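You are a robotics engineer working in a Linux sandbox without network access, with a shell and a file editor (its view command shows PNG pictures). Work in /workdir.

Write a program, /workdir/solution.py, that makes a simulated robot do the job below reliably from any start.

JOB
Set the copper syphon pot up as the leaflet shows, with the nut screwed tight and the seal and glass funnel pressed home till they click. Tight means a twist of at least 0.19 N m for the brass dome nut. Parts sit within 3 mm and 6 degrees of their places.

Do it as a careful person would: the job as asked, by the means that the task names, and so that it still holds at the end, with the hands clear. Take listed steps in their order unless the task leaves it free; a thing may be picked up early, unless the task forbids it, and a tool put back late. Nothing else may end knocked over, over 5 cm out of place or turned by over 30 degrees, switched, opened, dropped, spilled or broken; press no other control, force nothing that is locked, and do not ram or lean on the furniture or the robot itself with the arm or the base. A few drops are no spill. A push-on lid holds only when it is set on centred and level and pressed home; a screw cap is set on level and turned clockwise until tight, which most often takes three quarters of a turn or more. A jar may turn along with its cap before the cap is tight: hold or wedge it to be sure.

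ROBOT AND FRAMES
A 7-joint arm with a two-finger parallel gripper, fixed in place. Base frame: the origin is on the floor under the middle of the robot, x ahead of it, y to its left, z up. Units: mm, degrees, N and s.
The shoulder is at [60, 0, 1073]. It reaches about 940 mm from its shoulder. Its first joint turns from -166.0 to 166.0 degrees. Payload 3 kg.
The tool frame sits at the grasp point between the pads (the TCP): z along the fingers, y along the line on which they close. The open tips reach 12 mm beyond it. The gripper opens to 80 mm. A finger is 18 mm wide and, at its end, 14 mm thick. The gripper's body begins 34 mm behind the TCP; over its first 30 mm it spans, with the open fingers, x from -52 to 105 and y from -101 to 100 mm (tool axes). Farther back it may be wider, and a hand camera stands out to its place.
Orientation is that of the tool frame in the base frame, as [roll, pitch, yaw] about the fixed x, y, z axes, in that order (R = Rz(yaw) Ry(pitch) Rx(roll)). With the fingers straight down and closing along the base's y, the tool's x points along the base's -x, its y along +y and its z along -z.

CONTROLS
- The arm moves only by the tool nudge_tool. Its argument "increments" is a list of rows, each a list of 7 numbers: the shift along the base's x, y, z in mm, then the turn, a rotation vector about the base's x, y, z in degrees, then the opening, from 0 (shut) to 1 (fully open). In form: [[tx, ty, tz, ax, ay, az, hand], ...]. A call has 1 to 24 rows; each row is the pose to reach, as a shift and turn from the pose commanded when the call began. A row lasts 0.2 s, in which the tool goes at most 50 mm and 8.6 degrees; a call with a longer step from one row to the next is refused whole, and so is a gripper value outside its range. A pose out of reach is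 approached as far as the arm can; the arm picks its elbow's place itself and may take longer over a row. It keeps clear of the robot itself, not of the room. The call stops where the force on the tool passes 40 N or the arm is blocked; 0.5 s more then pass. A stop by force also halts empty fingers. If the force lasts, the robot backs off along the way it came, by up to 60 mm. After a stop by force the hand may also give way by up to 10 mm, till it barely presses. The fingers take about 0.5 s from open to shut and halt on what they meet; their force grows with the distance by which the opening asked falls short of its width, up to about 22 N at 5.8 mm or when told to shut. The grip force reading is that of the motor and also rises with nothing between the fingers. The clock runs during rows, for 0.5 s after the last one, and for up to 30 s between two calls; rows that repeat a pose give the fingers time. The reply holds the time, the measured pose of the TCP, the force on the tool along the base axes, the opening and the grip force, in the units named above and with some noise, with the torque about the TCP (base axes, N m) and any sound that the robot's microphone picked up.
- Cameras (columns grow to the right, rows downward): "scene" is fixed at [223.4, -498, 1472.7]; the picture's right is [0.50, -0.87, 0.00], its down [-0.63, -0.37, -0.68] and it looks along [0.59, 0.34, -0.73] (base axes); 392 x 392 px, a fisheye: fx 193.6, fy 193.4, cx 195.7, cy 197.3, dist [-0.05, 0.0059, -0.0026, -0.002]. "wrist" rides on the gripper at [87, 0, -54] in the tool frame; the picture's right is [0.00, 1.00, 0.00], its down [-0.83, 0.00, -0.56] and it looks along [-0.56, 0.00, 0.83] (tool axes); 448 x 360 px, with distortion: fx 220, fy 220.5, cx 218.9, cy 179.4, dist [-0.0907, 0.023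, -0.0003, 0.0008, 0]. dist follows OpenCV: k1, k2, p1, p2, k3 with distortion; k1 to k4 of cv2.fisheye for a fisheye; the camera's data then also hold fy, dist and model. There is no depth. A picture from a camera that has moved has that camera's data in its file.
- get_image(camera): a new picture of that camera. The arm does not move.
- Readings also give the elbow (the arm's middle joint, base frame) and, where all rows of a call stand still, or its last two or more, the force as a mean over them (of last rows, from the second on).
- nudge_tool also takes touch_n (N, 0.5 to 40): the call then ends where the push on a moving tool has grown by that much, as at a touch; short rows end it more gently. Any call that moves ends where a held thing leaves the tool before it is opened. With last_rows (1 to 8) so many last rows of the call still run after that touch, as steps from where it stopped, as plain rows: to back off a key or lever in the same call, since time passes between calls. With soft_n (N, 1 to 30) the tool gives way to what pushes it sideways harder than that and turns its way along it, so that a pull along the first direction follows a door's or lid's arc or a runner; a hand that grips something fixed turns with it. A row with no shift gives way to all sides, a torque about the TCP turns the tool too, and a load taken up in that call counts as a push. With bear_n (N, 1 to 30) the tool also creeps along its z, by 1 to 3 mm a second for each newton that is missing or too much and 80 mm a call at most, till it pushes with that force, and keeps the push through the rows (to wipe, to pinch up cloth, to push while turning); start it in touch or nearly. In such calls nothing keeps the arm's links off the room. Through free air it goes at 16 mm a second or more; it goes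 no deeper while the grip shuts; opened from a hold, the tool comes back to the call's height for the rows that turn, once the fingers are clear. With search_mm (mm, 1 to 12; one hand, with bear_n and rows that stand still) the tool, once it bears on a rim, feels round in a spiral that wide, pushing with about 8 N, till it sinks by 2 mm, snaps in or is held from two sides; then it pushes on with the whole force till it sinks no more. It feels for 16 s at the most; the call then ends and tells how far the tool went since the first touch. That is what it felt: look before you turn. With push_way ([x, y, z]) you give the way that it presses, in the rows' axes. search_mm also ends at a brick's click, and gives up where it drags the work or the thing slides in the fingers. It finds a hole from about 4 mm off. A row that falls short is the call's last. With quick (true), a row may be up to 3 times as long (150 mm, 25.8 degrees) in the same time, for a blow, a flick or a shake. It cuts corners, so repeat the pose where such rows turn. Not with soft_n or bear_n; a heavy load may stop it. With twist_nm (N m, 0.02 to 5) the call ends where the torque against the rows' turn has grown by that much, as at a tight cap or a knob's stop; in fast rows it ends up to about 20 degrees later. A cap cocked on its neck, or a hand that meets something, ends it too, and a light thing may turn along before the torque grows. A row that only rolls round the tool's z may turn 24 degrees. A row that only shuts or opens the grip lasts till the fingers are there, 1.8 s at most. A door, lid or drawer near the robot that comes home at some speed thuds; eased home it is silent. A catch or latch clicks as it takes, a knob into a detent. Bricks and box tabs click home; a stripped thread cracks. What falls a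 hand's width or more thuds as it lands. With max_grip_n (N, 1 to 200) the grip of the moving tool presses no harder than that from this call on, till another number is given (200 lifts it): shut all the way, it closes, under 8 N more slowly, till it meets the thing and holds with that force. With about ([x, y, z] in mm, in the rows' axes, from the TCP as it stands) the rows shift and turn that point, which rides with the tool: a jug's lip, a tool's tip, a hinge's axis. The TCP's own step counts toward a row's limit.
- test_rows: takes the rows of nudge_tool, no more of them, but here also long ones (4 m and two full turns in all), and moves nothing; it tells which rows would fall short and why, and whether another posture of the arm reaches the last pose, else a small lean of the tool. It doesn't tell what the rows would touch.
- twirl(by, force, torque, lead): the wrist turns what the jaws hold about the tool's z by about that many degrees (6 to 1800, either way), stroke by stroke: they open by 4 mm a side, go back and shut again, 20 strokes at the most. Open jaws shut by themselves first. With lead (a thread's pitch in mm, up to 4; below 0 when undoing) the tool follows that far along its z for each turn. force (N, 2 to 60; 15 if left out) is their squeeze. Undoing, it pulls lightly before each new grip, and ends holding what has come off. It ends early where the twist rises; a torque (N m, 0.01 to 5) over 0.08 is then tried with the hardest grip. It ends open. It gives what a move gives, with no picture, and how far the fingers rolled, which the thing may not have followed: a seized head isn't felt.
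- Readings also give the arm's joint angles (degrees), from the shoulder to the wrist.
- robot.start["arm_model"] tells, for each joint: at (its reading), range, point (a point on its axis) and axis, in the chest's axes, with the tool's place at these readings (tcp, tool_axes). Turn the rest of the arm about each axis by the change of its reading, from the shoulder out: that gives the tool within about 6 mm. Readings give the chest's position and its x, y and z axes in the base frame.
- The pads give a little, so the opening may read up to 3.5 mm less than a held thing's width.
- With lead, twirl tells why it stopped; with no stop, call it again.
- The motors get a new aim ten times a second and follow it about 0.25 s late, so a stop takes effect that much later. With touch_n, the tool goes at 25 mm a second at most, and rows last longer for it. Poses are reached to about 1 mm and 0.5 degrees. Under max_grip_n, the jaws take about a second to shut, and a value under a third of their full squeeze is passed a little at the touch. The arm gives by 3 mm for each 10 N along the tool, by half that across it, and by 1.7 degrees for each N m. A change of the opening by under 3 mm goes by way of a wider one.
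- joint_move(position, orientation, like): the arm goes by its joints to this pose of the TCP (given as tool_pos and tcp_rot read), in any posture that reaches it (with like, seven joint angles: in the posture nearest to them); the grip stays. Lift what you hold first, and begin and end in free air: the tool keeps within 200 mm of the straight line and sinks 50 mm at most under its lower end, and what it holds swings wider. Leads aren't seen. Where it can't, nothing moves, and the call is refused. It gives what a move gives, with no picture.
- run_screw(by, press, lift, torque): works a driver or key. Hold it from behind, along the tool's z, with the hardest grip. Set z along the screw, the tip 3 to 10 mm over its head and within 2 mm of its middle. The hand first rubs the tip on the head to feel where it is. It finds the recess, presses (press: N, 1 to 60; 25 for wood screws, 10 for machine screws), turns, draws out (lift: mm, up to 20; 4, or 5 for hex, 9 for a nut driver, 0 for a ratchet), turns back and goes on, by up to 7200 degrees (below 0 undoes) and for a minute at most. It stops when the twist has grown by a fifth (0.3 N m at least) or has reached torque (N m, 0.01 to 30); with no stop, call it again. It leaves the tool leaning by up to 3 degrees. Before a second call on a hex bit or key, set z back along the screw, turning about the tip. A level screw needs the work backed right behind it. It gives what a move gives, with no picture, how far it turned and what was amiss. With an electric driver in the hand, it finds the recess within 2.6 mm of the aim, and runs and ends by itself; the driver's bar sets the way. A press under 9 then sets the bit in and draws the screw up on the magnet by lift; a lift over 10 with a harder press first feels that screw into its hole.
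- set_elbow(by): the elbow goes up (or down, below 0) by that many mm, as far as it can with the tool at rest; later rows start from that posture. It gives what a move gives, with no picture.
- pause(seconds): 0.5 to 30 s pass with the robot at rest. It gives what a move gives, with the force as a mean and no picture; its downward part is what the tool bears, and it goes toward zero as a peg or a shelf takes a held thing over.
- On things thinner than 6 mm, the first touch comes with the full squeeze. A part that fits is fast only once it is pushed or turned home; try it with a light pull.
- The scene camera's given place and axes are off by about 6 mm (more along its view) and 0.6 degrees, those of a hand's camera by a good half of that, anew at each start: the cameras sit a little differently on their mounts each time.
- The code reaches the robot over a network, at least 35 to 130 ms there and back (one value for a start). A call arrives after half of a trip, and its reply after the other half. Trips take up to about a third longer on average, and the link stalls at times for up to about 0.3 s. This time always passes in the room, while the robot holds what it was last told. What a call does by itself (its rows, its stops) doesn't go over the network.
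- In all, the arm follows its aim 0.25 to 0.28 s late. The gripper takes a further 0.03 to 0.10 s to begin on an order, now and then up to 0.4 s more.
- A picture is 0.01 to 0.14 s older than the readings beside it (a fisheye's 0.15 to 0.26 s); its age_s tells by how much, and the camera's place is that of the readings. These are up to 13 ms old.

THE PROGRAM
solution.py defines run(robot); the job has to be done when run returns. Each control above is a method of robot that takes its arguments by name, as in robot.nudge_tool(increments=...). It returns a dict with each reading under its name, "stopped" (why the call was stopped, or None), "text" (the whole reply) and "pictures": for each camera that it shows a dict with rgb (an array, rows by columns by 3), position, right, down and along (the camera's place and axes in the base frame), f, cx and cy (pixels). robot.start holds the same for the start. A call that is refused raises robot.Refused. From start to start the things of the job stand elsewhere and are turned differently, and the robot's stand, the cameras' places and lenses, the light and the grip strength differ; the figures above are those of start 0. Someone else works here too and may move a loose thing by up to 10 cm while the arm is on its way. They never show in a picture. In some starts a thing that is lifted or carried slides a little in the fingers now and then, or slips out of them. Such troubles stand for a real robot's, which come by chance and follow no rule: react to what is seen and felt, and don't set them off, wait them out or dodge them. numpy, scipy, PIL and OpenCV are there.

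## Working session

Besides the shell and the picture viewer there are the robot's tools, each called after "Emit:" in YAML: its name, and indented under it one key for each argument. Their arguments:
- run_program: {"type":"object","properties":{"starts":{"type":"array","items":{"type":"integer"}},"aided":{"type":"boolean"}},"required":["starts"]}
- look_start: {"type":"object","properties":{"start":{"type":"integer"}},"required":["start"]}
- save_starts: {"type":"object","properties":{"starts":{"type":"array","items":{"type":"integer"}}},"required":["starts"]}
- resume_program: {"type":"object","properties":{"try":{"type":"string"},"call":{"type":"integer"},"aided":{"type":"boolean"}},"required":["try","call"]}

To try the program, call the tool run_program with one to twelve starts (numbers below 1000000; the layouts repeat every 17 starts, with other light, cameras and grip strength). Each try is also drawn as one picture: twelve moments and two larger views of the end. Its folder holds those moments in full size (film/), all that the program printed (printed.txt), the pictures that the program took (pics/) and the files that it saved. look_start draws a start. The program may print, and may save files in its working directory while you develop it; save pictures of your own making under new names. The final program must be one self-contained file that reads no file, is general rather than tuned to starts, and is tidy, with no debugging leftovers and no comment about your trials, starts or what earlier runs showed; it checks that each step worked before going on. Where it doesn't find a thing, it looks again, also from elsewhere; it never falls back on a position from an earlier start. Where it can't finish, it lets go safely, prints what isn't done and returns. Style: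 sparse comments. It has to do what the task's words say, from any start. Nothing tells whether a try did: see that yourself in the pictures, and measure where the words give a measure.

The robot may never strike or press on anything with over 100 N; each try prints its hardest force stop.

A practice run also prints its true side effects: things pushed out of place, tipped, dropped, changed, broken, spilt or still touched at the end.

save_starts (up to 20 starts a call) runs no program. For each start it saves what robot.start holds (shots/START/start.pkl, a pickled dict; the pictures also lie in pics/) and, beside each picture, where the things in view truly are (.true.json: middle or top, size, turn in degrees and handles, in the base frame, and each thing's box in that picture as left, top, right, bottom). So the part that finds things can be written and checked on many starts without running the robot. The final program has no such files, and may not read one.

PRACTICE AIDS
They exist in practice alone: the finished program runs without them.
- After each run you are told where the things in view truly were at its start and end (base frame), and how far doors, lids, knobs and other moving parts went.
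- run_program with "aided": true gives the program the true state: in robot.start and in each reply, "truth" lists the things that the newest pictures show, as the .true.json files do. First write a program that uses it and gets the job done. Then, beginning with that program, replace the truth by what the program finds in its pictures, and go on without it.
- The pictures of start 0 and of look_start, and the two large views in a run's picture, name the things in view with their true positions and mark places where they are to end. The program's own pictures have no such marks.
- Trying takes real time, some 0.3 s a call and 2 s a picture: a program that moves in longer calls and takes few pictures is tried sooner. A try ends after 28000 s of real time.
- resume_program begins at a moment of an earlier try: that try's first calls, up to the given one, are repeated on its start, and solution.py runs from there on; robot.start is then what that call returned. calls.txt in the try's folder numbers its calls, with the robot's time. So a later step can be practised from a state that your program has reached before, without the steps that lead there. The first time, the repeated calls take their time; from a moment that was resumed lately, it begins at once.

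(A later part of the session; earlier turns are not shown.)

```bash
cd /workdir && cat src/40_body.py src/50_arm.py src/60_bench.py
```

```text
# ---------------------------------------------------------------- the robot's body

PALM = [(20, -34), (-20, -34), (-21, -50), (-31, -92), (-31, -100), (-20, -126), (20, -126), (31, -100), (31, -92), (21, -50)]
HAND_SKIN = Shape(
    Prism([PALM], -102, 102, axes=(0, 2, 1)),
    Prism([[(-53, -40), (-53, -92), (-20, -92), (-20, -40)]], -21, 21, axes=(0, 2, 1)),
    Prism([[(99, -45), (74, -61), (90, -84), (114, -68)]], -21, 21, axes=(0, 2, 1)),
    Prism([[(90, -66), (28, -94), (28, -106), (90, -80)]], -8, 8, axes=(0, 2, 1)),
    Prism([[(-32, -90), (32, -90), (32, 0), (-32, 0)]], -170, -122),
    Lathe([(0, -200), (48, -200), (48, -118), (0, -118)])).skin
PALM_SKIN = HAND_SKIN[(abs(HAND_SKIN[:, 1]) < 40) & (HAND_SKIN[:, 2] > -65)]
FINGER_SKIN = Prism([FINGER[::-1]], -9.5, 9.5, axes=(1, 2, 0)).skin(4)


def aim(yaw, lean=0.0):
    """Hand orientation whose camera faces along yaw; a positive lean tips the fingers that way."""
    return turn(z=yaw) @ turn(y=-lean) @ np.diag([-1.0, 1.0, -1.0])


def facing(T):
    """The hand's yaw, unwound so that the last joint stays within its range."""
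    outward = heading(T[:2, 3]) + 45
    return outward + wrap(heading(T[:3, 1]) - 90 - outward)


def stride(A, B, step, degrees=5.0, eased=False):
    """Poses from A (left out) to B."""
    spin = facing(B) - facing(A)
    spin = wrap(spin) if abs(spin) > 320 else spin
    unspun = pose(B[:3, 3], turn(z=-spin) @ B[:3, :3])
    distance, angle = apart(A, unspun)
    count = max(distance / step, np.hypot(spin, angle) / degrees, 1e-3)
    shares = np.linspace(0, 1, int(np.ceil(count * 1.5 if eased else count)) + 1)[1:]
    poses = []
    for s in shares ** 2 * (3 - 2 * shares) if eased else shares:
        T = blend(A, unspun, s)
        poses.append(pose(T[:3, 3], turn(z=s * spin) @ T[:3, :3]))
    return poses


def backed(T, distance):
    return shifted(T, -distance * T[:3, 2])


def finger_points(width):
    finger = FINGER_SKIN + [0, width / 2, 0]
    return np.vstack([finger, finger * [1, -1, 1]])


def headroom(T):
    """The height of a level that the hand and wrist only just clear."""
    return T[2, 3] + min((HAND_SKIN @ T[2, :3]).min() - 3, (FINGER_SKIN @ T[2, :3]).min() - 0.6, -207 * T[2, 2] - 130)


class Chain:
    """The arm's kinematics."""
    GIRTH = np.array([35, 35, 50, 55, 52, 42, 35, 57, 57, 70])

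    def __init__(self, start):
        model, chest = start["arm_model"], pose(start["chest position"], np.array(start["chest axes"]).T)
        self.zero, self.range = np.array(model["at"]), np.array(model["range"])
        self.points, self.axes = apply(chest, model["point"]), unit(model["axis"]) @ chest[:3, :3].T
        self.tool = chest @ pose(model["tcp"], Rotation.from_matrix(np.array(model["tool_axes"]).T).as_matrix())
        self.shoulder = self.points[0]

    def forward(self, q):
        R, t, points, axes = np.eye(3), np.zeros(3), [], []
        for point, axis, angle in zip(self.points, self.axes, np.radians(q - self.zero)):
            points.append(R @ point + t)
            axes.append(R @ axis)
            R = R @ cv2.Rodrigues(axis * angle)[0]
            t = points[-1] - R @ point
        return pose(t, R) @ self.tool, np.array(points), np.array(axes)

    def solve(self, T, q, rounds=6):
        """The joint angles for T that lie nearest to q, or None."""
        for _ in range(rounds):
            X, points, axes = self.forward(q)
            miss = np.r_[T[:3, 3] - X[:3, 3], 200 * np.radians(rotvec(T[:3, :3] @ X[:3, :3].T))]
            if norm(miss) < 0.7:
                return q
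            J = np.vstack([np.cross(axes, X[:3, 3] - points).T, 200 * axes.T])
            change = np.degrees(J.T @ np.linalg.solve(J @ J.T + 30 * np.eye(6), miss))
            q = q + change * min(1, 20 / abs(change).max())
        return None

    def slack(self, q):
        return min((q - self.range[:, 0]).min(), (self.range[:, 1] - q).min(), q[3] - 40, abs(q[5]) - 5)

    def postures(self, T):
        """Elbow-up postures that reach T, the easiest first."""
        found, outward = [], heading(T[:3, 3] - self.shoulder)
        for elbow, forearm in itertools.product((0, 30, -30, 55, -55), (0, 130, -130)):
            roll = wrap(outward - facing(T) - forearm + 45) - 45
            q = self.solve(T, np.array([outward - 0.85 * elbow, 40, elbow, 90, forearm, 45, roll]), 30)
            if q is not None:
                q[4], q[6] = wrap(q[4]), wrap(q[6] + 45) - 45
                if self.slack(q) > 4:
                    found.append(q)
        return sorted(found, key=lambda q: abs(q[2]) + 0.3 * abs(q[4]))

    def links(self, q):
        """Centres of the balls, of radii GIRTH, that stand for the wrist and forearm."""
        T, points, axes = self.forward(q)
        wrist, along, across, roll = points[5], axes[4], axes[5], apply(T, (0, 0, -207))
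        offsets = ((0, 0), (0, 80), (60, 80), (130, 75), (210, 0), (280, 0))
        return np.array([roll, roll - 35 * T[:3, 2], (roll + wrist) / 2,
                         *(wrist - a * along + b * across for a, b in offsets), points[3]])

    def stretch(self, T):
        """How far the wrist is from the shoulder with the tool at T."""
        d = apply(T, (0, 0, -207)) - self.shoulder
        along = d @ T[:3, 2]
        return np.hypot(np.sqrt(d @ d - along ** 2) - 88, along)


# ---------------------------------------------------------------- moving the arm

class Failure(Exception):
    """The job cannot go on."""


class Trouble(Failure):
    """A step did not go as it should, and may be tried again."""


class Lost(Trouble):
    """A search for a thing has come to nothing."""


class Slipped(Failure):
    """The hand lost what it held."""


class Arm:
    def __init__(self, robot):
        self.robot, self.chain = robot, Chain(robot.start)
        self.holding, self.clicks, self.popped = False, 0, False
        self.note(robot.start)
        self.opening = self.width
        camera = robot.start["pictures"]["wrist"]
        axes = Rotation.from_matrix(np.array([camera["right"], camera["down"], camera["along"]]).T)
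        self.mount = inv(self.tool) @ pose(camera["position"], axes.as_matrix())

    def note(self, reply):
        self.reply, self.stopped = reply, reply["stopped"] or ""
        self.tool = pose(reply["tool_pos"], Rotation.from_euler("xyz", reply["tcp_rot"], degrees=True).as_matrix())
        self.width, self.joints = reply["width"], np.array(reply["joint angles"])
        self.force = np.array(reply.get("mean force", reply["wrist_force"]))
        sounds = str(reply.get("heard"))
        self.clicks += sounds.count("snap") + sounds.count("click") - sounds.count("pop")
        self.popped |= "pop" in sounds
        if self.holding and (self.width < 1.5 or "left the tool" in self.stopped):
            self.holding = False
            raise Slipped("it slipped out of the fingers")

    def call(self, control, **arguments):
        try:
            self.note(getattr(self.robot, control)(**arguments))
        except self.robot.Refused as refusal:
            raise Trouble(f"the robot refused a move: {refusal}") from refusal

    def rows(self, poses):
        hand = float(np.clip(self.opening / 80, 0, 1))
        return [[*(T[:3, 3] - self.tool[:3, 3]).tolist(), *rotvec(T[:3, :3] @ self.tool[:3, :3].T).tolist(), hand]
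                for T in poses]

    def nudge(self, poses, **options):
        self.call("nudge_tool", increments=self.rows(poses), **options)

    def go(self, *stops, step=45.0, **options):
        poses = [T for A, B in zip((self.tool, *stops), stops) for T in stride(A, B, step, 7.5, eased=True)]
        for k in range(0, len(poses), 22):
            self.nudge(poses[k:k + 22], **options)
            if self.stopped:
                raise Trouble("the arm was stopped: " + self.stopped)
        distance, angle = apart(self.tool, stops[-1])
        if distance > 8 or angle > 4:
            raise Trouble("the arm fell short")

    def swing(self, q):
        """Changes posture in short legs, so that the hand's way is known."""
        for leg in np.linspace(self.joints, q, int(abs(q - self.joints).max() / 50) + 2)[1:]:
            T = self.chain.forward(leg)[0]
            angles = Rotation.from_matrix(T[:3, :3]).as_euler("xyz", degrees=True)
            self.call("joint_move", position=T[:3, 3].tolist(), orientation=angles.tolist(), like=leg.tolist())

    def settle(self, T, within=0.45):
        for _ in range(4):
            miss = T[:3, 3] - self.tool[:3, 3]
            if norm(miss[:2]) < within and abs(miss[2]) < 1.5 * within and apart(T, self.tool)[1] < 0.4:
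                break
            goal = shifted(T, -miss * min(0.4, 0.35 / max(norm(miss), 0.1)))  # Small moves overshoot.
            self.nudge(stride(self.tool, goal, 5, 2) + [goal])

    def feel(self, T, force, step=2.0):
        """Moves toward T till something pushes back; tells whether it did."""
        while norm(T[:3, 3] - self.tool[:3, 3]) > 1.5:
            poses = stride(self.tool, T, step)
            self.nudge(poses[:24], touch_n=force)
            if self.stopped or len(poses) <= 24:
                break
        return bool(self.stopped)

    def bear(self, force, **options):
        self.nudge([self.tool] * 8, bear_n=force, push_way=[0, 0, -1], **options)

    def ease(self):
        for _ in range(5):
            if self.force[2] < 1.5:
                break
            self.nudge([raised(self.tool, self.force[2] / 3)] * 3)

    def roll(self, degrees, count, opening=None, **options):
        """Turns about the upright; the last row may set a new opening."""
        rows = self.rows([pose(self.tool[:3, 3], turn(z=degrees * (k + 1) / count) @ self.tool[:3, :3]) for k in range(count)])
        if opening:
            self.opening, rows[-1][6] = opening, opening / 80
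        self.call("nudge_tool", increments=rows, **options)

    def grip(self, opening, **options):
        self.opening = opening
        self.nudge([self.tool] * 3, **options)

    def weigh(self):
        self.call("pause", seconds=0.8)
        return self.force

    def look(self):
        self.weigh()
        picture = self.robot.get_image(camera="wrist")["pictures"]["wrist"]
        return View(picture, self.tool, self.width, self.mount)


# ---------------------------------------------------------------- keeping clear

BACKDROP = Shape(Prism([[(135, 0), (520, 0), (520, 290), (290, 290)]], -30, 450, axes=(1, 2, 0)),
                 Prism([[(290, 0), (520, 0), (520, 290), (290, 290)]], -400, -30, axes=(1, 2, 0)))


class Bench:
    """What stands on the table, and how much room it leaves the arm."""

    def __init__(self, chain):
        self.chain, self.places, self.table = chain, {}, TABLE_HEIGHT

    def things(self, *skip):
        return [(SHAPES[name], place) for name, place in self.places.items() if name not in skip]

    def vacant(self, name, spots):
        """Which spots have the table, the stand or the board right under them, and leave room for this thing."""
        free, borne = np.ones(len(spots), bool), spots[:, 2] < self.table + 1
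        if "stand" in self.places and name != "stand":
            free = BACKDROP.distance(apply(inv(self.places["stand"]), spots + 5 * UP)) > 0
        for shape, place in self.things(name):
            local = apply(inv(place), spots)
            if shape.round:
                free &= (norm(local[:, :2]) > shape.hi[0] + 5) | (local[:, 2] < -10)
            else:
                free &= shape.distance(local + 5 * UP) > 3
                borne |= (shape.distance(local - 2 * UP) < 0) & (shape.distance(local + 2 * UP) > 1)
        return free & borne

    def gap(self, points, skip=(), girth=None):
        girth = np.zeros(len(points)) if girth is None else girth
        gap = min(60.0, (points[:, 2] - girth).min() - self.table)
        lo, hi = points.min(0), points.max(0)
        behind = [(BACKDROP, self.places["stand"])] if "stand" in self.places else []
        for shape, place in self.things(*skip) + behind:
            middle, reach = apply(place, shape.middle), gap + girth.max()
            if norm(middle - np.clip(middle, lo, hi)) - shape.radius < reach:
                local = apply(inv(place), points)
                near = ((local > shape.lo - reach) & (local < shape.hi + reach)).all(1)
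                if near.any():
                    gap = min(gap, (shape.distance(local[near]) - girth[near]).min())
        return gap

    def room(self, T, width, name):
        """Clearance of the hand as it works on a part; its fingertips may come close to what is below."""
        fingers = apply(T, finger_points(width))
        if self.gap(fingers, [name]) < 0.3:
            return -1.0
        return min(self.gap(apply(T, HAND_SKIN), [name]), 2 * self.gap(fingers + 10 * UP, [name]))

    def trace(self, stops, q):
        """The arm's clearances along a path and the posture at its end; no posture if the joints can't follow."""
        gaps = []
        for T in [stops[0]] + [T for A, B in zip(stops, stops[1:]) for T in stride(A, B, 20, 6)]:
            q = self.chain.solve(T, q)
            if q is None or (gaps and self.chain.slack(q) < 2):
                return np.array([-99.0]), None
            gaps.append(self.gap(self.chain.links(q), girth=Chain.GIRTH))
        return np.array(gaps), q

    def detours(self, A, B):
        def via(T, rise, inward):
            top = max(A[2, 3], B[2, 3]) + rise
            return shifted(T, np.r_[-inward * unit(T[:2, 3] - self.chain.shoulder[:2]), top - T[2, 3]])

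        ways = [[A, B]]
        for rise, inward in itertools.product((0, 50, 110, 180, 260, 340), (0, 60, 130, 220)):
            a, b = via(A, rise, inward), via(B, rise, inward)
            ways += [[A, a, B], [A, b, B], [A, a, b, B]]
            if inward:
                ways += [[A, via(A, rise, 0), b, B], [A, a, via(B, rise, 0), B]]
        ways = [way for way in ways if all(self.chain.stretch(T) < 714 for T in way)]
        return sorted(ways, key=lambda way: sum(apart(*leg)[0] + 30 for leg in zip(way, way[1:])))

    def route(self, A, q, stops, load, spare=0):
        """A clear way from A to the first stop, in a posture that can go on through the other stops."""
        ends = [(T[:3, 3], 0.9 * self.gap(apply(T, load)) - 1) for T in (A, stops[0])]
        gaps = {}

        def clear(T, margin):
            key = T.round(3).tobytes()
            if key not in gaps:
                gaps[key] = self.gap(apply(T, load))
            return gaps[key] >= min(margin, *(gap + 0.1 * norm(T[:3, 3] - p) for p, gap in ends))

        ways, tries = self.detours(A, stops[0]), 0
        for margin, way in itertools.product((28, 14, 6), ways):
            if all(clear(T, margin) for leg in zip(way, way[1:]) for T in stride(*leg, 18, 6)[::-1]):
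                room, there = self.trace(way, q)
                if there is not None and room.min() > min(15 + spare, room[0] - 2):
                    if self.trace(stops, there)[0].min() > 12 + spare:
                        return way[1:]
                tries += 1
                if tries > 9:
                    break
        return None

    def perches(self, T, q, load):
        """Poses high over the table: with the hand turned as at T, then with the whole arm raised from posture q."""
        out, drop = T[:2, 3] - self.chain.shoulder[:2], -(load @ T[2, :3]).min()
        for height, radius in itertools.product((400, 330, 260, 470), (min(norm(out), 620), 540, 690, 460)):
            yield pose((*(self.chain.shoulder[:2] + unit(out) * radius), self.table + height + drop), T[:3, :3])
        for rise in (22, 30, 15, 38):
            yield self.chain.forward(q - rise * np.eye(7)[1])[0]

    def postures(self, stops, spare):
        """The postures in which the arm can work through these stops."""
        for q in self.chain.postures(stops[0]):
            gaps, end = self.trace(stops, q)
            if gaps.min() > 13 + spare and min(self.chain.slack(q), self.chain.slack(end)) > min(8, 4 + spare):
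                yield q

    def can_swing(self, q, goal, load):
        return all(self.gap(apply(self.chain.forward(leg)[0], load)) > 45
                   and self.gap(self.chain.links(leg), girth=Chain.GIRTH) > 35
                   for leg in np.linspace(q, goal, int(abs(goal - q).max() / 6) + 2))

    def change_posture(self, A, q, stops, load, spare):
        """A way up from A, and a posture to swing into there that leads down to the stops."""
        ways = filter(None, (self.route(A, q, [T], load) for T in self.perches(A, q, load)))
        ups = [(way, self.trace([A, *way], q)[1]) for way in itertools.islice(ways, 4)]
        for goal in self.postures(stops, spare):
            for T in self.perches(stops[0], goal, load):
                high = self.trace([stops[0], T], goal)[1]
                if high is not None and self.chain.slack(high) > min(12, self.chain.slack(goal) - 2):
                    way = next((way for way, up in ups if self.can_swing(up, high, load)), None)
                    if way and self.route(T, high, stops, load, spare):
                        return way, high
        return None

    def best(self, options):
        """Of (merit, stops) pairs, the best that the arm can reach; a cramped or twisted posture counts against it."""
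        best = -99.0, None
        for spare, (merit, stops) in itertools.product((7, 1), sorted(options, key=lambda option: -option[0])[:30]):
            merit -= 3 * (7 - spare)
            q = next(self.postures(stops, spare), None) if merit > best[0] else None
            if q is not None:
                best = max(best, (merit - 0.06 * max(0, abs(q[2]) - 12), stops), key=lambda option: option[0])
        return best
```

```bash
cd /workdir && cat src/65_scout.py
```

```text
# ---------------------------------------------------------------- finding things

BEARINGS = (45, 0, 90, -45, 135, -90)
# Hand places from the stand, in axes that point away from the robot, with the hand's yaw and lean.
VANTAGES = [((-131, 160, 350), -45, -10), ((-25, 171, 370), -85, 0), ((-128, -118, 350), 45, 10),
            ((-36, 42, 370), 140, -15), ((-56, 20, 370), 190, 0)]
LOOKOUTS = [((-130, 0, 0), 0, 0), ((-60, 90, 0), -60, 0), ((-60, -90, 0), 60, 0), ((-40, 0, 40), 170, -10)]
SURE, CERTAIN = 0.33, 0.42  # shares of matching edges


class Scout:
    """Moves the hand about and keeps the map of the table up to date."""

    def __init__(self, robot):
        self.robot, self.arm = robot, Arm(robot)
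        self.bench = Bench(self.arm.chain)
        self.places = self.bench.places
        self.held = self.hold = None
        self.homes = []

    def load(self):
        points = [HAND_SKIN, finger_points(max(self.arm.opening, self.arm.width))]
        return np.vstack(points + ([apply(self.hold, SHAPES[self.held].skin)] if self.held else []))

    def travel(self, *stops):
        """Brings the hand to the first stop, in a posture that can go on through the others."""
        arm, bench, load = self.arm, self.bench, self.load()
        way, step = bench.route(arm.tool, arm.joints, stops, load), 35 if self.held else 45
        for spare in (7, 0, 14, 3):  # A swing ends only near the posture asked for.
            change = None if way else bench.change_posture(arm.tool, arm.joints, stops, load, spare)
            if change:
                arm.go(*change[0], step=step)
                arm.swing(change[1])
                way = bench.route(arm.tool, arm.joints, stops, load)
        if not way:
            raise Trouble("no clear way")
        arm.go(*way, step=step)

    def fit(self, name, T, views, shift, turns=(0, 0, 0), R=np.eye(3), **options):
        """The pose near T that suits the pictures best, and how well it does (0 to 1)."""
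        shape, others = SHAPES[name], self.bench.things(name)
        if self.held not in (None, name):
            others.append((SHAPES[self.held], views[0].tool @ self.hold))
        turns = (*turns[:2], 0 if shape.round and abs(T[2, 2]) > 0.95 else turns[2])
        return refine(shape, T, views, freedom(shift, turns, R), others, **options)

    def fit_level(self, name, T, views, spread, spin, **options):
        """Fits a thing whose height is known. One level look tells too little about how far off it is."""
        sight = unit(apply(T, SHAPES[name].middle) - views[0].eye)
        depth = spread if len(views) > 1 or sight[2] < -0.45 else 0.1
        axes = turn(z=heading(sight))
        misleading = depth > 2 and (name == "funnel" or len(views) == 1)  # Thin rims and highlights give near false matches.
        offsets = (0, -2.5, 2.5, -5, 5) if misleading else (0,)
        fits = [self.fit(name, shifted(T, d * axes[:, 0]), views, (depth, spread, 0), (0, 0, spin), axes, **options)
                for d in offsets]
        return max(fits, key=lambda fit: fit[1] - 0.01 * norm((fit[0] - T)[:3, 3]))

    def rank(self, name, starts, views, spread, off_tint=0.18):
        """Guesses at where a thing is, fitted to the pictures: (share, pose), the best first."""
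        shape, fits = SHAPES[name], []
        for T in starts:
            first = np.clip(0.8 * spread * views[0].focal[0] / norm(T[:3, 3] - views[0].eye), 4, 12)
            T, share = self.fit_level(name, T, views, spread, 6, reaches=(first, first / 2, 2.5, 2, 1.5))
            if name in TINTS and len(starts) > 1:
                share *= fade(norm(tint(shape, T, views) - TINTS[name]), off_tint, 0.2)
            fits.append((share, T))
        return sorted(fits, key=lambda fit: -fit[0])

    def settle_on(self, name, starts, views, spread):
        return next((T for share, T in self.rank(name, starts, views, spread) if share > SURE), None)

    def sightings(self, name, views, around, reach, count, slants=None, **options):
        """Searches the pictures for a thing upright on the table or, given slants, fallen anywhere."""
        shape, starts = SHAPES[name], []
        if name == "stirrer":  # Any straight edge looks like it.
            views = [view.without([(SHAPES[other], self.places[other]) for other in ("stand", "board")]) for view in views]
        fine = not shape.round or shape.hi[2] > 80
        step, vacant = np.clip(shape.radius / 7, min(3.5, reach / 10), 10), lambda spots: self.bench.vacant(name, spots)
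        for level, slant, roll in itertools.product(LEVELS, slants, shape.rolls) if slants else [(0, 0, 0)]:
            def search(views, around, reach, step, yaws, count):
                centre = np.array([*around[:2], self.bench.table + level])
                return scan(shape, views, centre, reach, step, [shape.lying(slant, yaw, roll) for yaw in yaws], vacant, count)

            yaws = [0] if shape.round and slant % 180 == 0 else range(0, 360, 9 if fine else 20)
            if not fine:
                starts += search(views, around, reach, step, yaws, count)
                continue
            for T in search(views[:3], around, reach, step, yaws, count + 2):
                yaw = heading(T[:3, :3] @ turn(z=-roll)[:, 1]) - 90
                starts += search(views, apply(T, shape.middle), 2 * step, step / 2.5, yaw + np.arange(-9, 10, 3), 1)
        return self.rank(name, starts, views, step / 2.5 if fine else step, **options)

    def spot(self, name, views, around, reach):
        for share, T in self.sightings(name, views, around, reach, 6):
            if share > SURE:
                self.places[name] = T
                return True
        return False

    def check(self, name, views, guesses=()):
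        """Measures a thing anew where the map has it; tells whether it is still there."""
        place = self.settle_on(name, [self.places[name], *guesses], views, 3)
        if place is not None:
            self.places[name] = place
        return place is not None

    def tour(self, vantages, move):
        stand, views = self.places["stand"][:3, 3], []
        for offset, yaw, lean in vantages:
            move(pose(stand + turn(z=heading(stand)) @ offset, aim(heading(stand) + yaw, lean)))
            views.append(self.arm.look())
        return views

    def survey(self):
        arm, places = self.arm, self.places
        arm.go(raised(arm.tool, max(0, TABLE_HEIGHT + 400 - arm.tool[2, 3])))
        for way in BEARINGS:
            arm.go(pose(turn(z=way) @ [565, 0, TABLE_HEIGHT + 450], aim(way)))
            views = [arm.look()]
            if self.spot("stand", views, turn(z=way) @ [700, 0, 0], 330):
                break
        else:
            raise Trouble("the stand is not found")
        views += self.tour(VANTAGES, arm.go)
        arm.mount = calibrate(views, arm.mount)
        places["stand"] = self.fit("stand", places["stand"], views, (8, 8, 10), (0, 0, 6), reaches=(6, 4, 3, 2, 1.5, 1.5))[0]
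        if abs(places["stand"][2, 3] - TABLE_HEIGHT) > 2.5:
            self.bench.table = places["stand"][2, 3]
        places["stand"][2, 3] = self.bench.table
        for extra in (None, (40, 0, -30), (-70, 0, 30)):
            if extra:
                views = self.tour([(np.add(offset, extra) + 30 * UP, yaw + 20, lean) for offset, yaw, lean in VANTAGES], arm.go)
            self.take_stock(views)
            if len(places) == len(SHAPES):
                self.homes = [places[name][:3, 3] for name in ON_TABLE]
                return
        raise Trouble("not found: " + ", ".join(name for name in SHAPES if name not in places))

    def take_stock(self, views):
        places, middle = self.places, self.places["stand"][:3, 3]
        if "board" not in places:
            self.spot("board", views, middle, 360)
        for name, offset in ON_BOARD.items():
            if name not in places and "board" in places:
                guess = places["board"] @ pose(offset)
                place = self.settle_on(name, [guess], views, 3)
                places[name] = guess if place is None else place
        for name in ON_TABLE:
            if name not in places:
                self.spot(name, views, middle, 380)

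    def refresh(self, views, but):
        """Notes which of the other loose things in these pictures have been moved."""
        for name in ["board", *ON_TABLE]:
            before = self.places.get(name)
            if name == but or before is None or before[2, 3] > self.bench.table + 5:
                continue
            in_sight = sum(view.sees(apply(before, SHAPES[name].skin)).mean() for view in views) > 1.6
            if in_sight and not self.check(name, views) and self.spot(name, views, before[:3, 3], 110) and name == "board":
                for part, offset in ON_BOARD.items():
                    if part in self.places and apart(self.places[part], before @ pose(offset))[0] < 8:
                        self.places[part] = self.places["board"] @ pose(offset)

    def peer(self, name, middle, views):
        """A close look at a part, from a side that these views lack."""
        options, load = [], self.load()
        for yaw, lean, back in itertools.product(range(0, 360, 20), (0, 20), (45, 85, 135, 200)):
            T = backed(pose(middle, aim(yaw, lean)), back + SHAPES[name].radius)
            ends = np.array([middle, (T @ self.arm.mount)[:3, 3]])
            if self.bench.gap(apply(T, load)) > 15 and self.arm.chain.stretch(T) < 700:
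                hidden = any(shape.hides(apply(inv(place), ends[:1]), apply(inv(place), ends[1]), 4)[0]
                             for shape, place in self.bench.things(name))
                novelty = min([100, *(abs(wrap(yaw - facing(view.tool))) for view in views)])
                options.append((novelty + 150 * (not hidden) - 0.4 * back - 0.1 * abs(wrap(yaw - heading(middle))), [T]))
        stops = self.bench.best(options)[1]
        if stops is None:
            raise Trouble("it cannot be seen from near")
        self.travel(*stops)
        return self.arm.look()

    def judge(self, name, views, middle):
        """How a part lies near this point; it may lean on something, but a squat one does not hover."""
        shape, off_tint = SHAPES[name], 0.55  # From near, polished metal mirrors the table.
        fits = self.sightings(name, views, middle, 22, 2, RESTS[name], off_tint=off_tint)
        for _, T in fits[:3] + self.sightings(name, views, middle, 22, 1, LEANS[name], off_tint=off_tint)[:3]:
            T, share = self.fit(name, T, views, (3, 3, 4), (10, 10, 10), reaches=(8, 6, 4, 3, 2, 1.5))
            foot = apply(T, shape.hull)[:, 2].min()
            level = min(self.bench.table + LEVELS, key=lambda level: abs(level - foot))
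            if name in ON_TABLE:
                share *= fade(foot - level, 1, 2.5) * fade(norm(tint(shape, T, views) - TINTS[name]), off_tint, 0.2)
            if tilt(T) < 8:
                T = moved(T, np.r_[0, 0, 0, -tipping(T)], apply(T, shape.middle))
                T[2, 3] = level
            fits.append((share / 1.1 - 0.02, T))
        return sorted(fits, key=lambda fit: -fit[0])

    def inspect(self, name, T):
        """Looks closely where a part seems to be; tells whether it is there, and notes how it lies."""
        before, self.places[name] = self.places[name], T
        self.arm.opening = 80
        middle, views = apply(T, SHAPES[name].middle), []
        while len(views) < 3:
            views.append(self.peer(name, middle, views))
            fits = self.judge(name, views, middle) if len(views) > 1 else []
            if fits and not any(other > 0.85 * fits[0][0] and T[:3, 2] @ fits[0][1][:3, 2] < 0.8 for other, T in fits):
                break
        found = bool(fits) and fits[0][0] > CERTAIN
        self.places[name] = fits[0][1] if found else before
        return found

    def berths(self, name):
        """The poses in which a part can stand in the board."""
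        seats = [ON_BOARD[name], *([RACKED[name]] if name in RACKED else [])] if name in ON_BOARD else []
        spins = [0] if SHAPES[name].round else range(0, 180, 15)
        return [self.places["board"] @ pose(seat, turn(z=spin)) for seat in seats for spin in spins]

    def seek(self, name, around=None, guesses=()):
        """Finds a thing that has left its place: at one of the guesses, else round about a point."""
        around, views, tried = self.places[name][:3, 3] if around is None else around, [], []
        height = max(self.bench.table + 330, around[2] + SHAPES[name].hi[2] + 130 if guesses else 0)
        for offset, yaw, lean in LOOKOUTS:
            T = pose(turn(z=heading(around)) @ offset + (*around[:2], height), aim(heading(around) + yaw, lean))
            T = shifted(T, 150 * T[:3, 1]) if self.held else T  # It looks past what it holds.
            while self.arm.chain.stretch(T) > 695:
                T = shifted(T, 10 * unit(self.arm.chain.shoulder - T[:3, 3]))
            try:
                self.travel(T)
            except Trouble:
                continue
            views.append(self.arm.look())
            if len(views) < 2:
                continue
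            self.refresh(views, name)
            place = self.settle_on(name, [*guesses, *self.berths(name)] + [self.places[name]] * (name not in RESTS), views, 3)
            if place is not None:
                self.places[name] = place
                return views
            if name not in RESTS:
                if self.spot(name, views, around, 80 * len(views)):
                    return views
                continue
            for slants, reach in [(RESTS[name], 80 * len(views))] + [(LEANS[name], 150)] * (len(views) == 3):
                for share, T in self.sightings(name, views, around, reach, 4, slants)[:6]:
                    middle = apply(T, SHAPES[name].middle)
                    if share > 0.8 * SURE and all(norm(middle - other) > 18 for other in tried):
                        tried.append(middle)
                        if self.inspect(name, T):
                            return views
        raise Lost(f"the {name} is not found")
```

```bash
cd /workdir && cat src/70_job.py
```

```text
# ---------------------------------------------------------------- the steps

class Grip:
    """A way to hold a part: where, how wide it is there, the hand's lean and, unless it is round, the hand's yaws."""

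    def __init__(self, point, width, lean, back=0.0, yaws=None, play=0, spare=18):
        self.point, self.width, self.lean, self.back, self.yaws, self.play = point, width, lean, back, yaws, play
        self.level = lean <= -55
        self.wide = min(80, width + (10 if self.level else spare))


def grips(height, width, *leans, **options):
    return [Grip((0, 0, height), width, lean, **options) for lean in leans]


class Step:
    """One panel of the leaflet: a part is drawn `lift` upward and lowered by `rise` onto a point of another part.

    It begins to engage `entry` above that point, and is in once it is within `depth`, at worst `slack` more.
    """

    def __init__(self, name, onto, seat, lift, rise, entry, ways=(), depth=2, slack=0, sideways=0, spins=range(0, 360, 12),
                 droop=np.eye(4)):
        self.name, self.onto, self.seat, self.grips, self.spins, self.droop = name, onto, seat, ways, spins, droop
        self.lift, self.rise, self.entry, self.depth, self.slack, self.sideways = lift, rise, entry, depth, slack, sideways


FORK_DROOP = moved(np.eye(4), (0, 0, 0, 0, 16, 0), np.array([12.8, 0, 0]))  # till the nut holds it level
STEPS = [
    Step("burner", "stand", (*HEARTH, 13), 40, 25, 6, grips(24, 56, 15, 22)),
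    Step("wick holder", "burner", (0, 0, 24), 22, 30, 13, grips(29, 22, -60, -65, -55, back=4)),
    Step("snuffer", "wick holder", (0, 0, 24), 40, 30, 15, grips(17, 20, 10, 20)),
    Step("windscreen", "burner", (0, 0, 24), 40, 68, 8, grips(46, 56.8, 15, 22)),
    Step("fork arm", "stand", (*POST, 190), 45, 38, 19,
         [Grip((20.2, 0, 12.8), 68.3, 0, yaws=(90, -90)), Grip((30, 0, 12.8), 18, 0, yaws=(0, 180))], spins=[0], droop=FORK_DROOP),
    Step("nut", "stand", (*POST, 199), 45, 30, 10, grips(15, 25.6, 0), depth=8.7),
    Step("globe", "fork arm", (76, 0, -91), 60, 12.5, 7, grips(113, 56, 15, 22, 30), depth=4, sideways=90),
    Step("seal", "globe", (0, 0, 101), 40, 30, 10, grips(24.7, 42, 0), depth=9),
    Step("funnel", "seal", (0, 0, -78), 115, 118, 98, grips(200, 72, 22, 30), depth=9),
    Step("filter", "funnel", (0, 0, 105), 45, 125, 10, grips(96.5, 13, 12)),
    Step("lid", "funnel", (0, 0, 203), 40, 25, 5, grips(29, 16, 12, 20)),
    Step("stirrer", "stand", (*TUBE, 18), 40, 60, 42, grips(120, 4, 46, 40, 50, 60, back=8, yaws=(0, 180), play=45),
         slack=14, sideways=45, spins=[0, 180]),
]
# Where the board's parts are stood up again after a fall, to be gripped afresh.
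RACKS = {name: Step(name, "board", seat, 0, entry + 22, entry, depth=4, slack=4)
         for name, seat, entry in (("wick holder", ON_BOARD["wick holder"], 14), ("globe", ON_BOARD["globe"], 8),
                                   ("filter", RACKED["filter"], 16.5), ("stirrer", (*CRADLE, 72), 48))}
SLENDER = ("filter", "stirrer")
ASKEW, HEAD_DOWN = 25, 172  # A part that leans more than the first is stood up before it is used.
REACH = 712  # from the shoulder to the wrist


def bearing(place):
    """The way a part points: by its front if it stands, by its top if it lies."""
    return heading(place[:3, 0 if tilt(place) < ASKEW else 2])


def fits_rack(name, hold):
    return name in RACKS and apply(inv(hold), FINGER_SKIN)[:, 2].min() > RACKS[name].entry + 1.5 and abs(hold[1, 2]) < 0.3


class Planner(Scout):
    """Chooses how to take hold of a part and how to bring it home."""

    def rate(self, step, stops, width, spent=0):
        strain = max(self.arm.chain.stretch(T) for T in stops)
        if strain > REACH:
            return -99.0
        room = 18
        for T in (*stops[1:], *(blend(stops[0], stops[1], share) for share in (0, 0.6, 0.8))):
            room = min(room, self.bench.room(T, width, step.name)) if room > 0 else room
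        spent += abs(wrap(facing(stops[1]) - heading(stops[1][:2, 3]) - 180 * (stops[1][2, 0] > 0.8)))
        return room - 0.02 * spent - 0.15 * max(0, strain - 690) if room > 0.5 else -99.0

    def lift(self, step, place):
        rack = RACKS.get(step.name)
        if rack and tilt(place) < ASKEW and norm((place - self.seat(rack))[:2, 3]) < 10:
            return max(step.lift, (self.seat(rack) - place)[2, 3] + rack.rise)
        return step.lift

    def pick_stops(self, step, grip, yaw):
        place = self.places[step.name]
        askew = turn(*tipping(place) * (tilt(place) < ASKEW))
        grasp = backed(pose(apply(place, grip.point), askew @ aim(yaw, grip.lean)), grip.back)
        lifted = raised(grasp, self.lift(step, place))
        return [backed(grasp, 80), grasp, lifted, backed(lifted, 70)] if grip.level else [backed(grasp, 55), grasp, lifted]

    def plan_pick(self, step, grip):
        place = self.places[step.name]
        outward = heading(place[:2, 3] - self.arm.chain.shoulder[:2])
        if grip.yaws:
            choices = [(bearing(place) + yaw + off, 5 * abs(off))
                       for yaw in grip.yaws for off in range(-grip.play, grip.play + 1, 5)]
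        else:
            choices = [(outward + off, 0) for off in (range(132, 229, 3) if grip.level else range(-108, 200, 6))]
        options = [(self.pick_stops(step, grip, yaw), spent) for yaw, spent in choices]
        return self.bench.best([(self.rate(step, stops, grip.wide, spent), stops) for stops, spent in options])

    def seat(self, step):
        return self.places[step.onto] @ pose(step.seat)

    def place_stops(self, step, hold, spin):
        home = self.seat(step) @ pose(R=turn(z=spin)) @ inv(hold)
        stops = [raised(home, step.rise), home, backed(home, 55)]
        if step.sideways:
            stops.insert(0, shifted(stops[0], step.sideways * self.seat(step)[:3, 0]))
        return stops

    def plan_place(self, step, grip, hold):
        options = [self.place_stops(step, hold, spin) for spin in step.spins]
        short = 4 if step.name == "globe" else 1  # The fingertips may meet the fork just before the collar does.
        return self.bench.best([(self.rate(step, [raised(T, short) for T in stops], grip.width + 6), stops)
                                for stops in options])

    def as_gripped(self, step, grip, grasp):
        """A grip with play turns the part square to the pads."""
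        place = self.places[step.name]
        skew = wrap(facing(grasp) - bearing(place), 180) if grip.play else 0
        return moved(place, np.r_[0, 0, 0, 0, 0, skew], apply(place, grip.point))

    def plan(self, step):
        """The grip that leaves most room both where the part stands and where it goes."""
        best, place = (-50, None, None), self.places[step.name]
        for grip in step.grips if tilt(place) < ASKEW else ():
            merit, stops = self.plan_pick(step, grip)
            if merit > best[0]:
                merit = min(merit, self.plan_place(step, grip, inv(stops[1]) @ self.as_gripped(step, grip, stops[1]))[0])
                best = max(best, (merit, grip, stops), key=lambda option: option[0])
            if best[0] > 7:
                break
        if best[2] is None and step.name in RESTS:
            for grip in self.moving_grips(step) if tilt(place) < ASKEW else self.righting_grips(step):
                merit, stops = self.plan_pick(step, grip)
                if stops:
                    origin = self.as_gripped(step, grip, stops[1])
                    hold = inv(stops[1]) @ origin
                    if self.can_rack(step.name, grip, hold) or self.plan_set_down(step, grip, origin, hold)[1]:
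                        return merit, grip, stops
        return best

    def can_rack(self, name, grip, hold):
        return fits_rack(name, hold) and self.plan_place(RACKS[name], grip, hold)[1] is not None

    def moving_grips(self, step):
        """Leaning grips, to get a part out of a tight corner."""
        return [Grip(grip.point, grip.width, lean, 4, grip.yaws) for lean in (30, -30, 42, -42, 52, -52) for grip in step.grips]

    def most_upright(self, name, place, hold):
        """How a fallen part is best laid down on the level z = 0: the hand's pose, the part's slant, and what that settles to."""
        shape, now = SHAPES[name], min(RESTS[name], key=lambda rest: abs(rest - tilt(place)))
        hand = pose(R=turn(z=90 - heading(hold[1, :3]))) @ inv(hold)
        for slant in sorted(range(-180, 181, 4), key=abs) if abs(hold[1, 2]) < 0.3 else ():
            rest = next(rest for rest, most in RESTS[name].items() if abs(slant) <= most)
            T = shape.lying(slant, 0) @ hand
            if rest <= min(now, abs(slant) + 2) and headroom(T) > -2:
                return raised(T, max(0, -headroom(T))), abs(slant), rest
        foot = (*apply(place, shape.middle)[:2], apply(place, shape.hull)[:, 2].min())
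        return shifted(place, -np.array(foot)) @ inv(hold), now, now

    def righting_cost(self, step, grip, grasp):
        """How awkward it is to stand a fallen part up with this grip; None if the hand has no room for it."""
        name, shape = step.name, SHAPES[step.name]
        place = self.as_gripped(step, grip, grasp)
        hold, hand = inv(grasp) @ place, np.vstack([PALM_SKIN + 2 * UP, finger_points(grip.width + 5)])
        if self.arm.chain.stretch(grasp) > REACH or shape.distance(apply(inv(hold), hand)).min() < 1:
            return None
        if grip.play and self.bench.gap(apply(raised(place, 1.5), shape.skin), [name]) < 0:
            return None
        room = self.bench.room(grasp, grip.wide, name)
        if room < 1.5 or (name not in RACKS and headroom(grasp) < apply(place, shape.hull)[:, 2].min()):
            return None
        if name in RACKS:
            return (30 * (not fits_rack(name, hold)) - 0.1 * tilt(hold) - 0.7 * min(room, 10)
                    + 0.06 * abs(grip.point[2] - shape.middle[2]))
        _, slant, rest = self.most_upright(name, place, hold)
        return rest + 0.4 * max(slant - rest, 6) + 0.02 * abs(grip.lean)

    def waist_grips(self, step, low, high, side, skew, lean):
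        """The grips that bring this stretch of a fallen part between the pads, with their costs."""
        place, shape = self.places[step.name], SHAPES[step.name]
        hull, waist = apply(place, shape.hull), np.arange(low, high + 0.1, 0.5)[:, None] * UP
        width = np.ptp(hull[(shape.hull[:, 2] >= low) & (shape.hull[:, 2] <= high)] @ turn(z=bearing(place))[:, 1])
        R = aim(bearing(place) + side, lean)
        for height in np.arange(low - 10, high + 10, 2 if high - low < 56 else 7):
            least = (hull[:, 2].min() + 0.9 - apply(place, height * UP)[2] - (FINGER_SKIN @ R[2]).min()) / -R[2, 2]
            for back in {max(least, back) for back in range(0, 11, 2)}:
                hold = inv(backed(pose(apply(place, height * UP), R), back)) @ place
                on_pad = (abs(apply(hold, waist)[:, [0, 2]] - (0, 3)) < 7.5).all(1).sum() / min(len(waist), 24)
                if on_pad > 0.4:
                    yaws = None if tilt(place) > HEAD_DOWN else (side + skew,)
                    grip = Grip((0, 0, height), width, lean, back, yaws, play=5 * bool(skew), spare=11 + 0.45 * abs(skew))
                    cost = self.righting_cost(step, grip, self.pick_stops(step, grip, bearing(place) + side + skew)[1])
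                    if cost is not None:
                        yield cost - 10 * min(on_pad, 1) + 0.25 * abs(skew) + 0.1 * back, grip

    def righting_grips(self, step):
        """Grips on a fallen part, first those with which it can be set down most upright, last those that only move it."""
        place, shape, found = self.places[step.name], SHAPES[step.name], []
        for skews in [(0,)] + [(-20, 20), (-40, 40)] * (step.name in SLENDER):
            for waist, side, skew, lean in itertools.product(shape.waists, (0,) if tilt(place) > HEAD_DOWN else (0, 180), skews,
                                                             range(-54, 41, 8 if skews[0] else 4)):
                found += sorted(self.waist_grips(step, *waist, side, skew, lean), key=lambda option: option[0])[:1]
            if len(found) > 4:
                break
        by_the_ends = [Grip(shape.middle, np.ptp(apply(place, shape.hull) @ turn(z=bearing(place))[:, 0]), lean, 4, (90, -90))
                       for lean in (0, 20, -20) if abs(tilt(place) - 90) < 22 and shape.hi[2] < 60]
        return [grip for _, grip in sorted(found, key=lambda option: option[0])] + by_the_ends

    def plan_set_down(self, step, grip, place, hold):
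        """A free place on the table, between those where parts have stood."""
        home, _, rest = self.most_upright(step.name, place, hold)
        options, skin = [], apply(home @ hold, SHAPES[step.name].hull)
        spots = [(a + b) / 2 for a, b in itertools.combinations_with_replacement(self.homes, 2)]
        if tilt(place) < ASKEW:
            spots = [spot for spot in spots if norm(spot - place[:3, 3]) > 40]
        column = (skin + 14 * UP, 60 * UP[None], 170 * UP[None])
        spots.sort(key=lambda spot: -sum(self.bench.gap(spot + points, [step.name]) for points in column))
        for spot, spin in itertools.product(spots[:10], range(0, 360, 20)):
            T = pose(spot, turn(z=spin))
            if self.bench.gap(apply(raised(T, 14), skin), [step.name]) > 12:
                stops = [raised(T @ home, 45), T @ home, backed(T @ home, 55)]
                away = abs(wrap(heading((T @ home @ hold)[:3, 2]) - heading(-spot)))  # The next grip comes from its top.
                options.append((self.rate(step, stops, grip.width + 8, 3 * away * (rest > 0)), stops))
        return self.bench.best(options)
```

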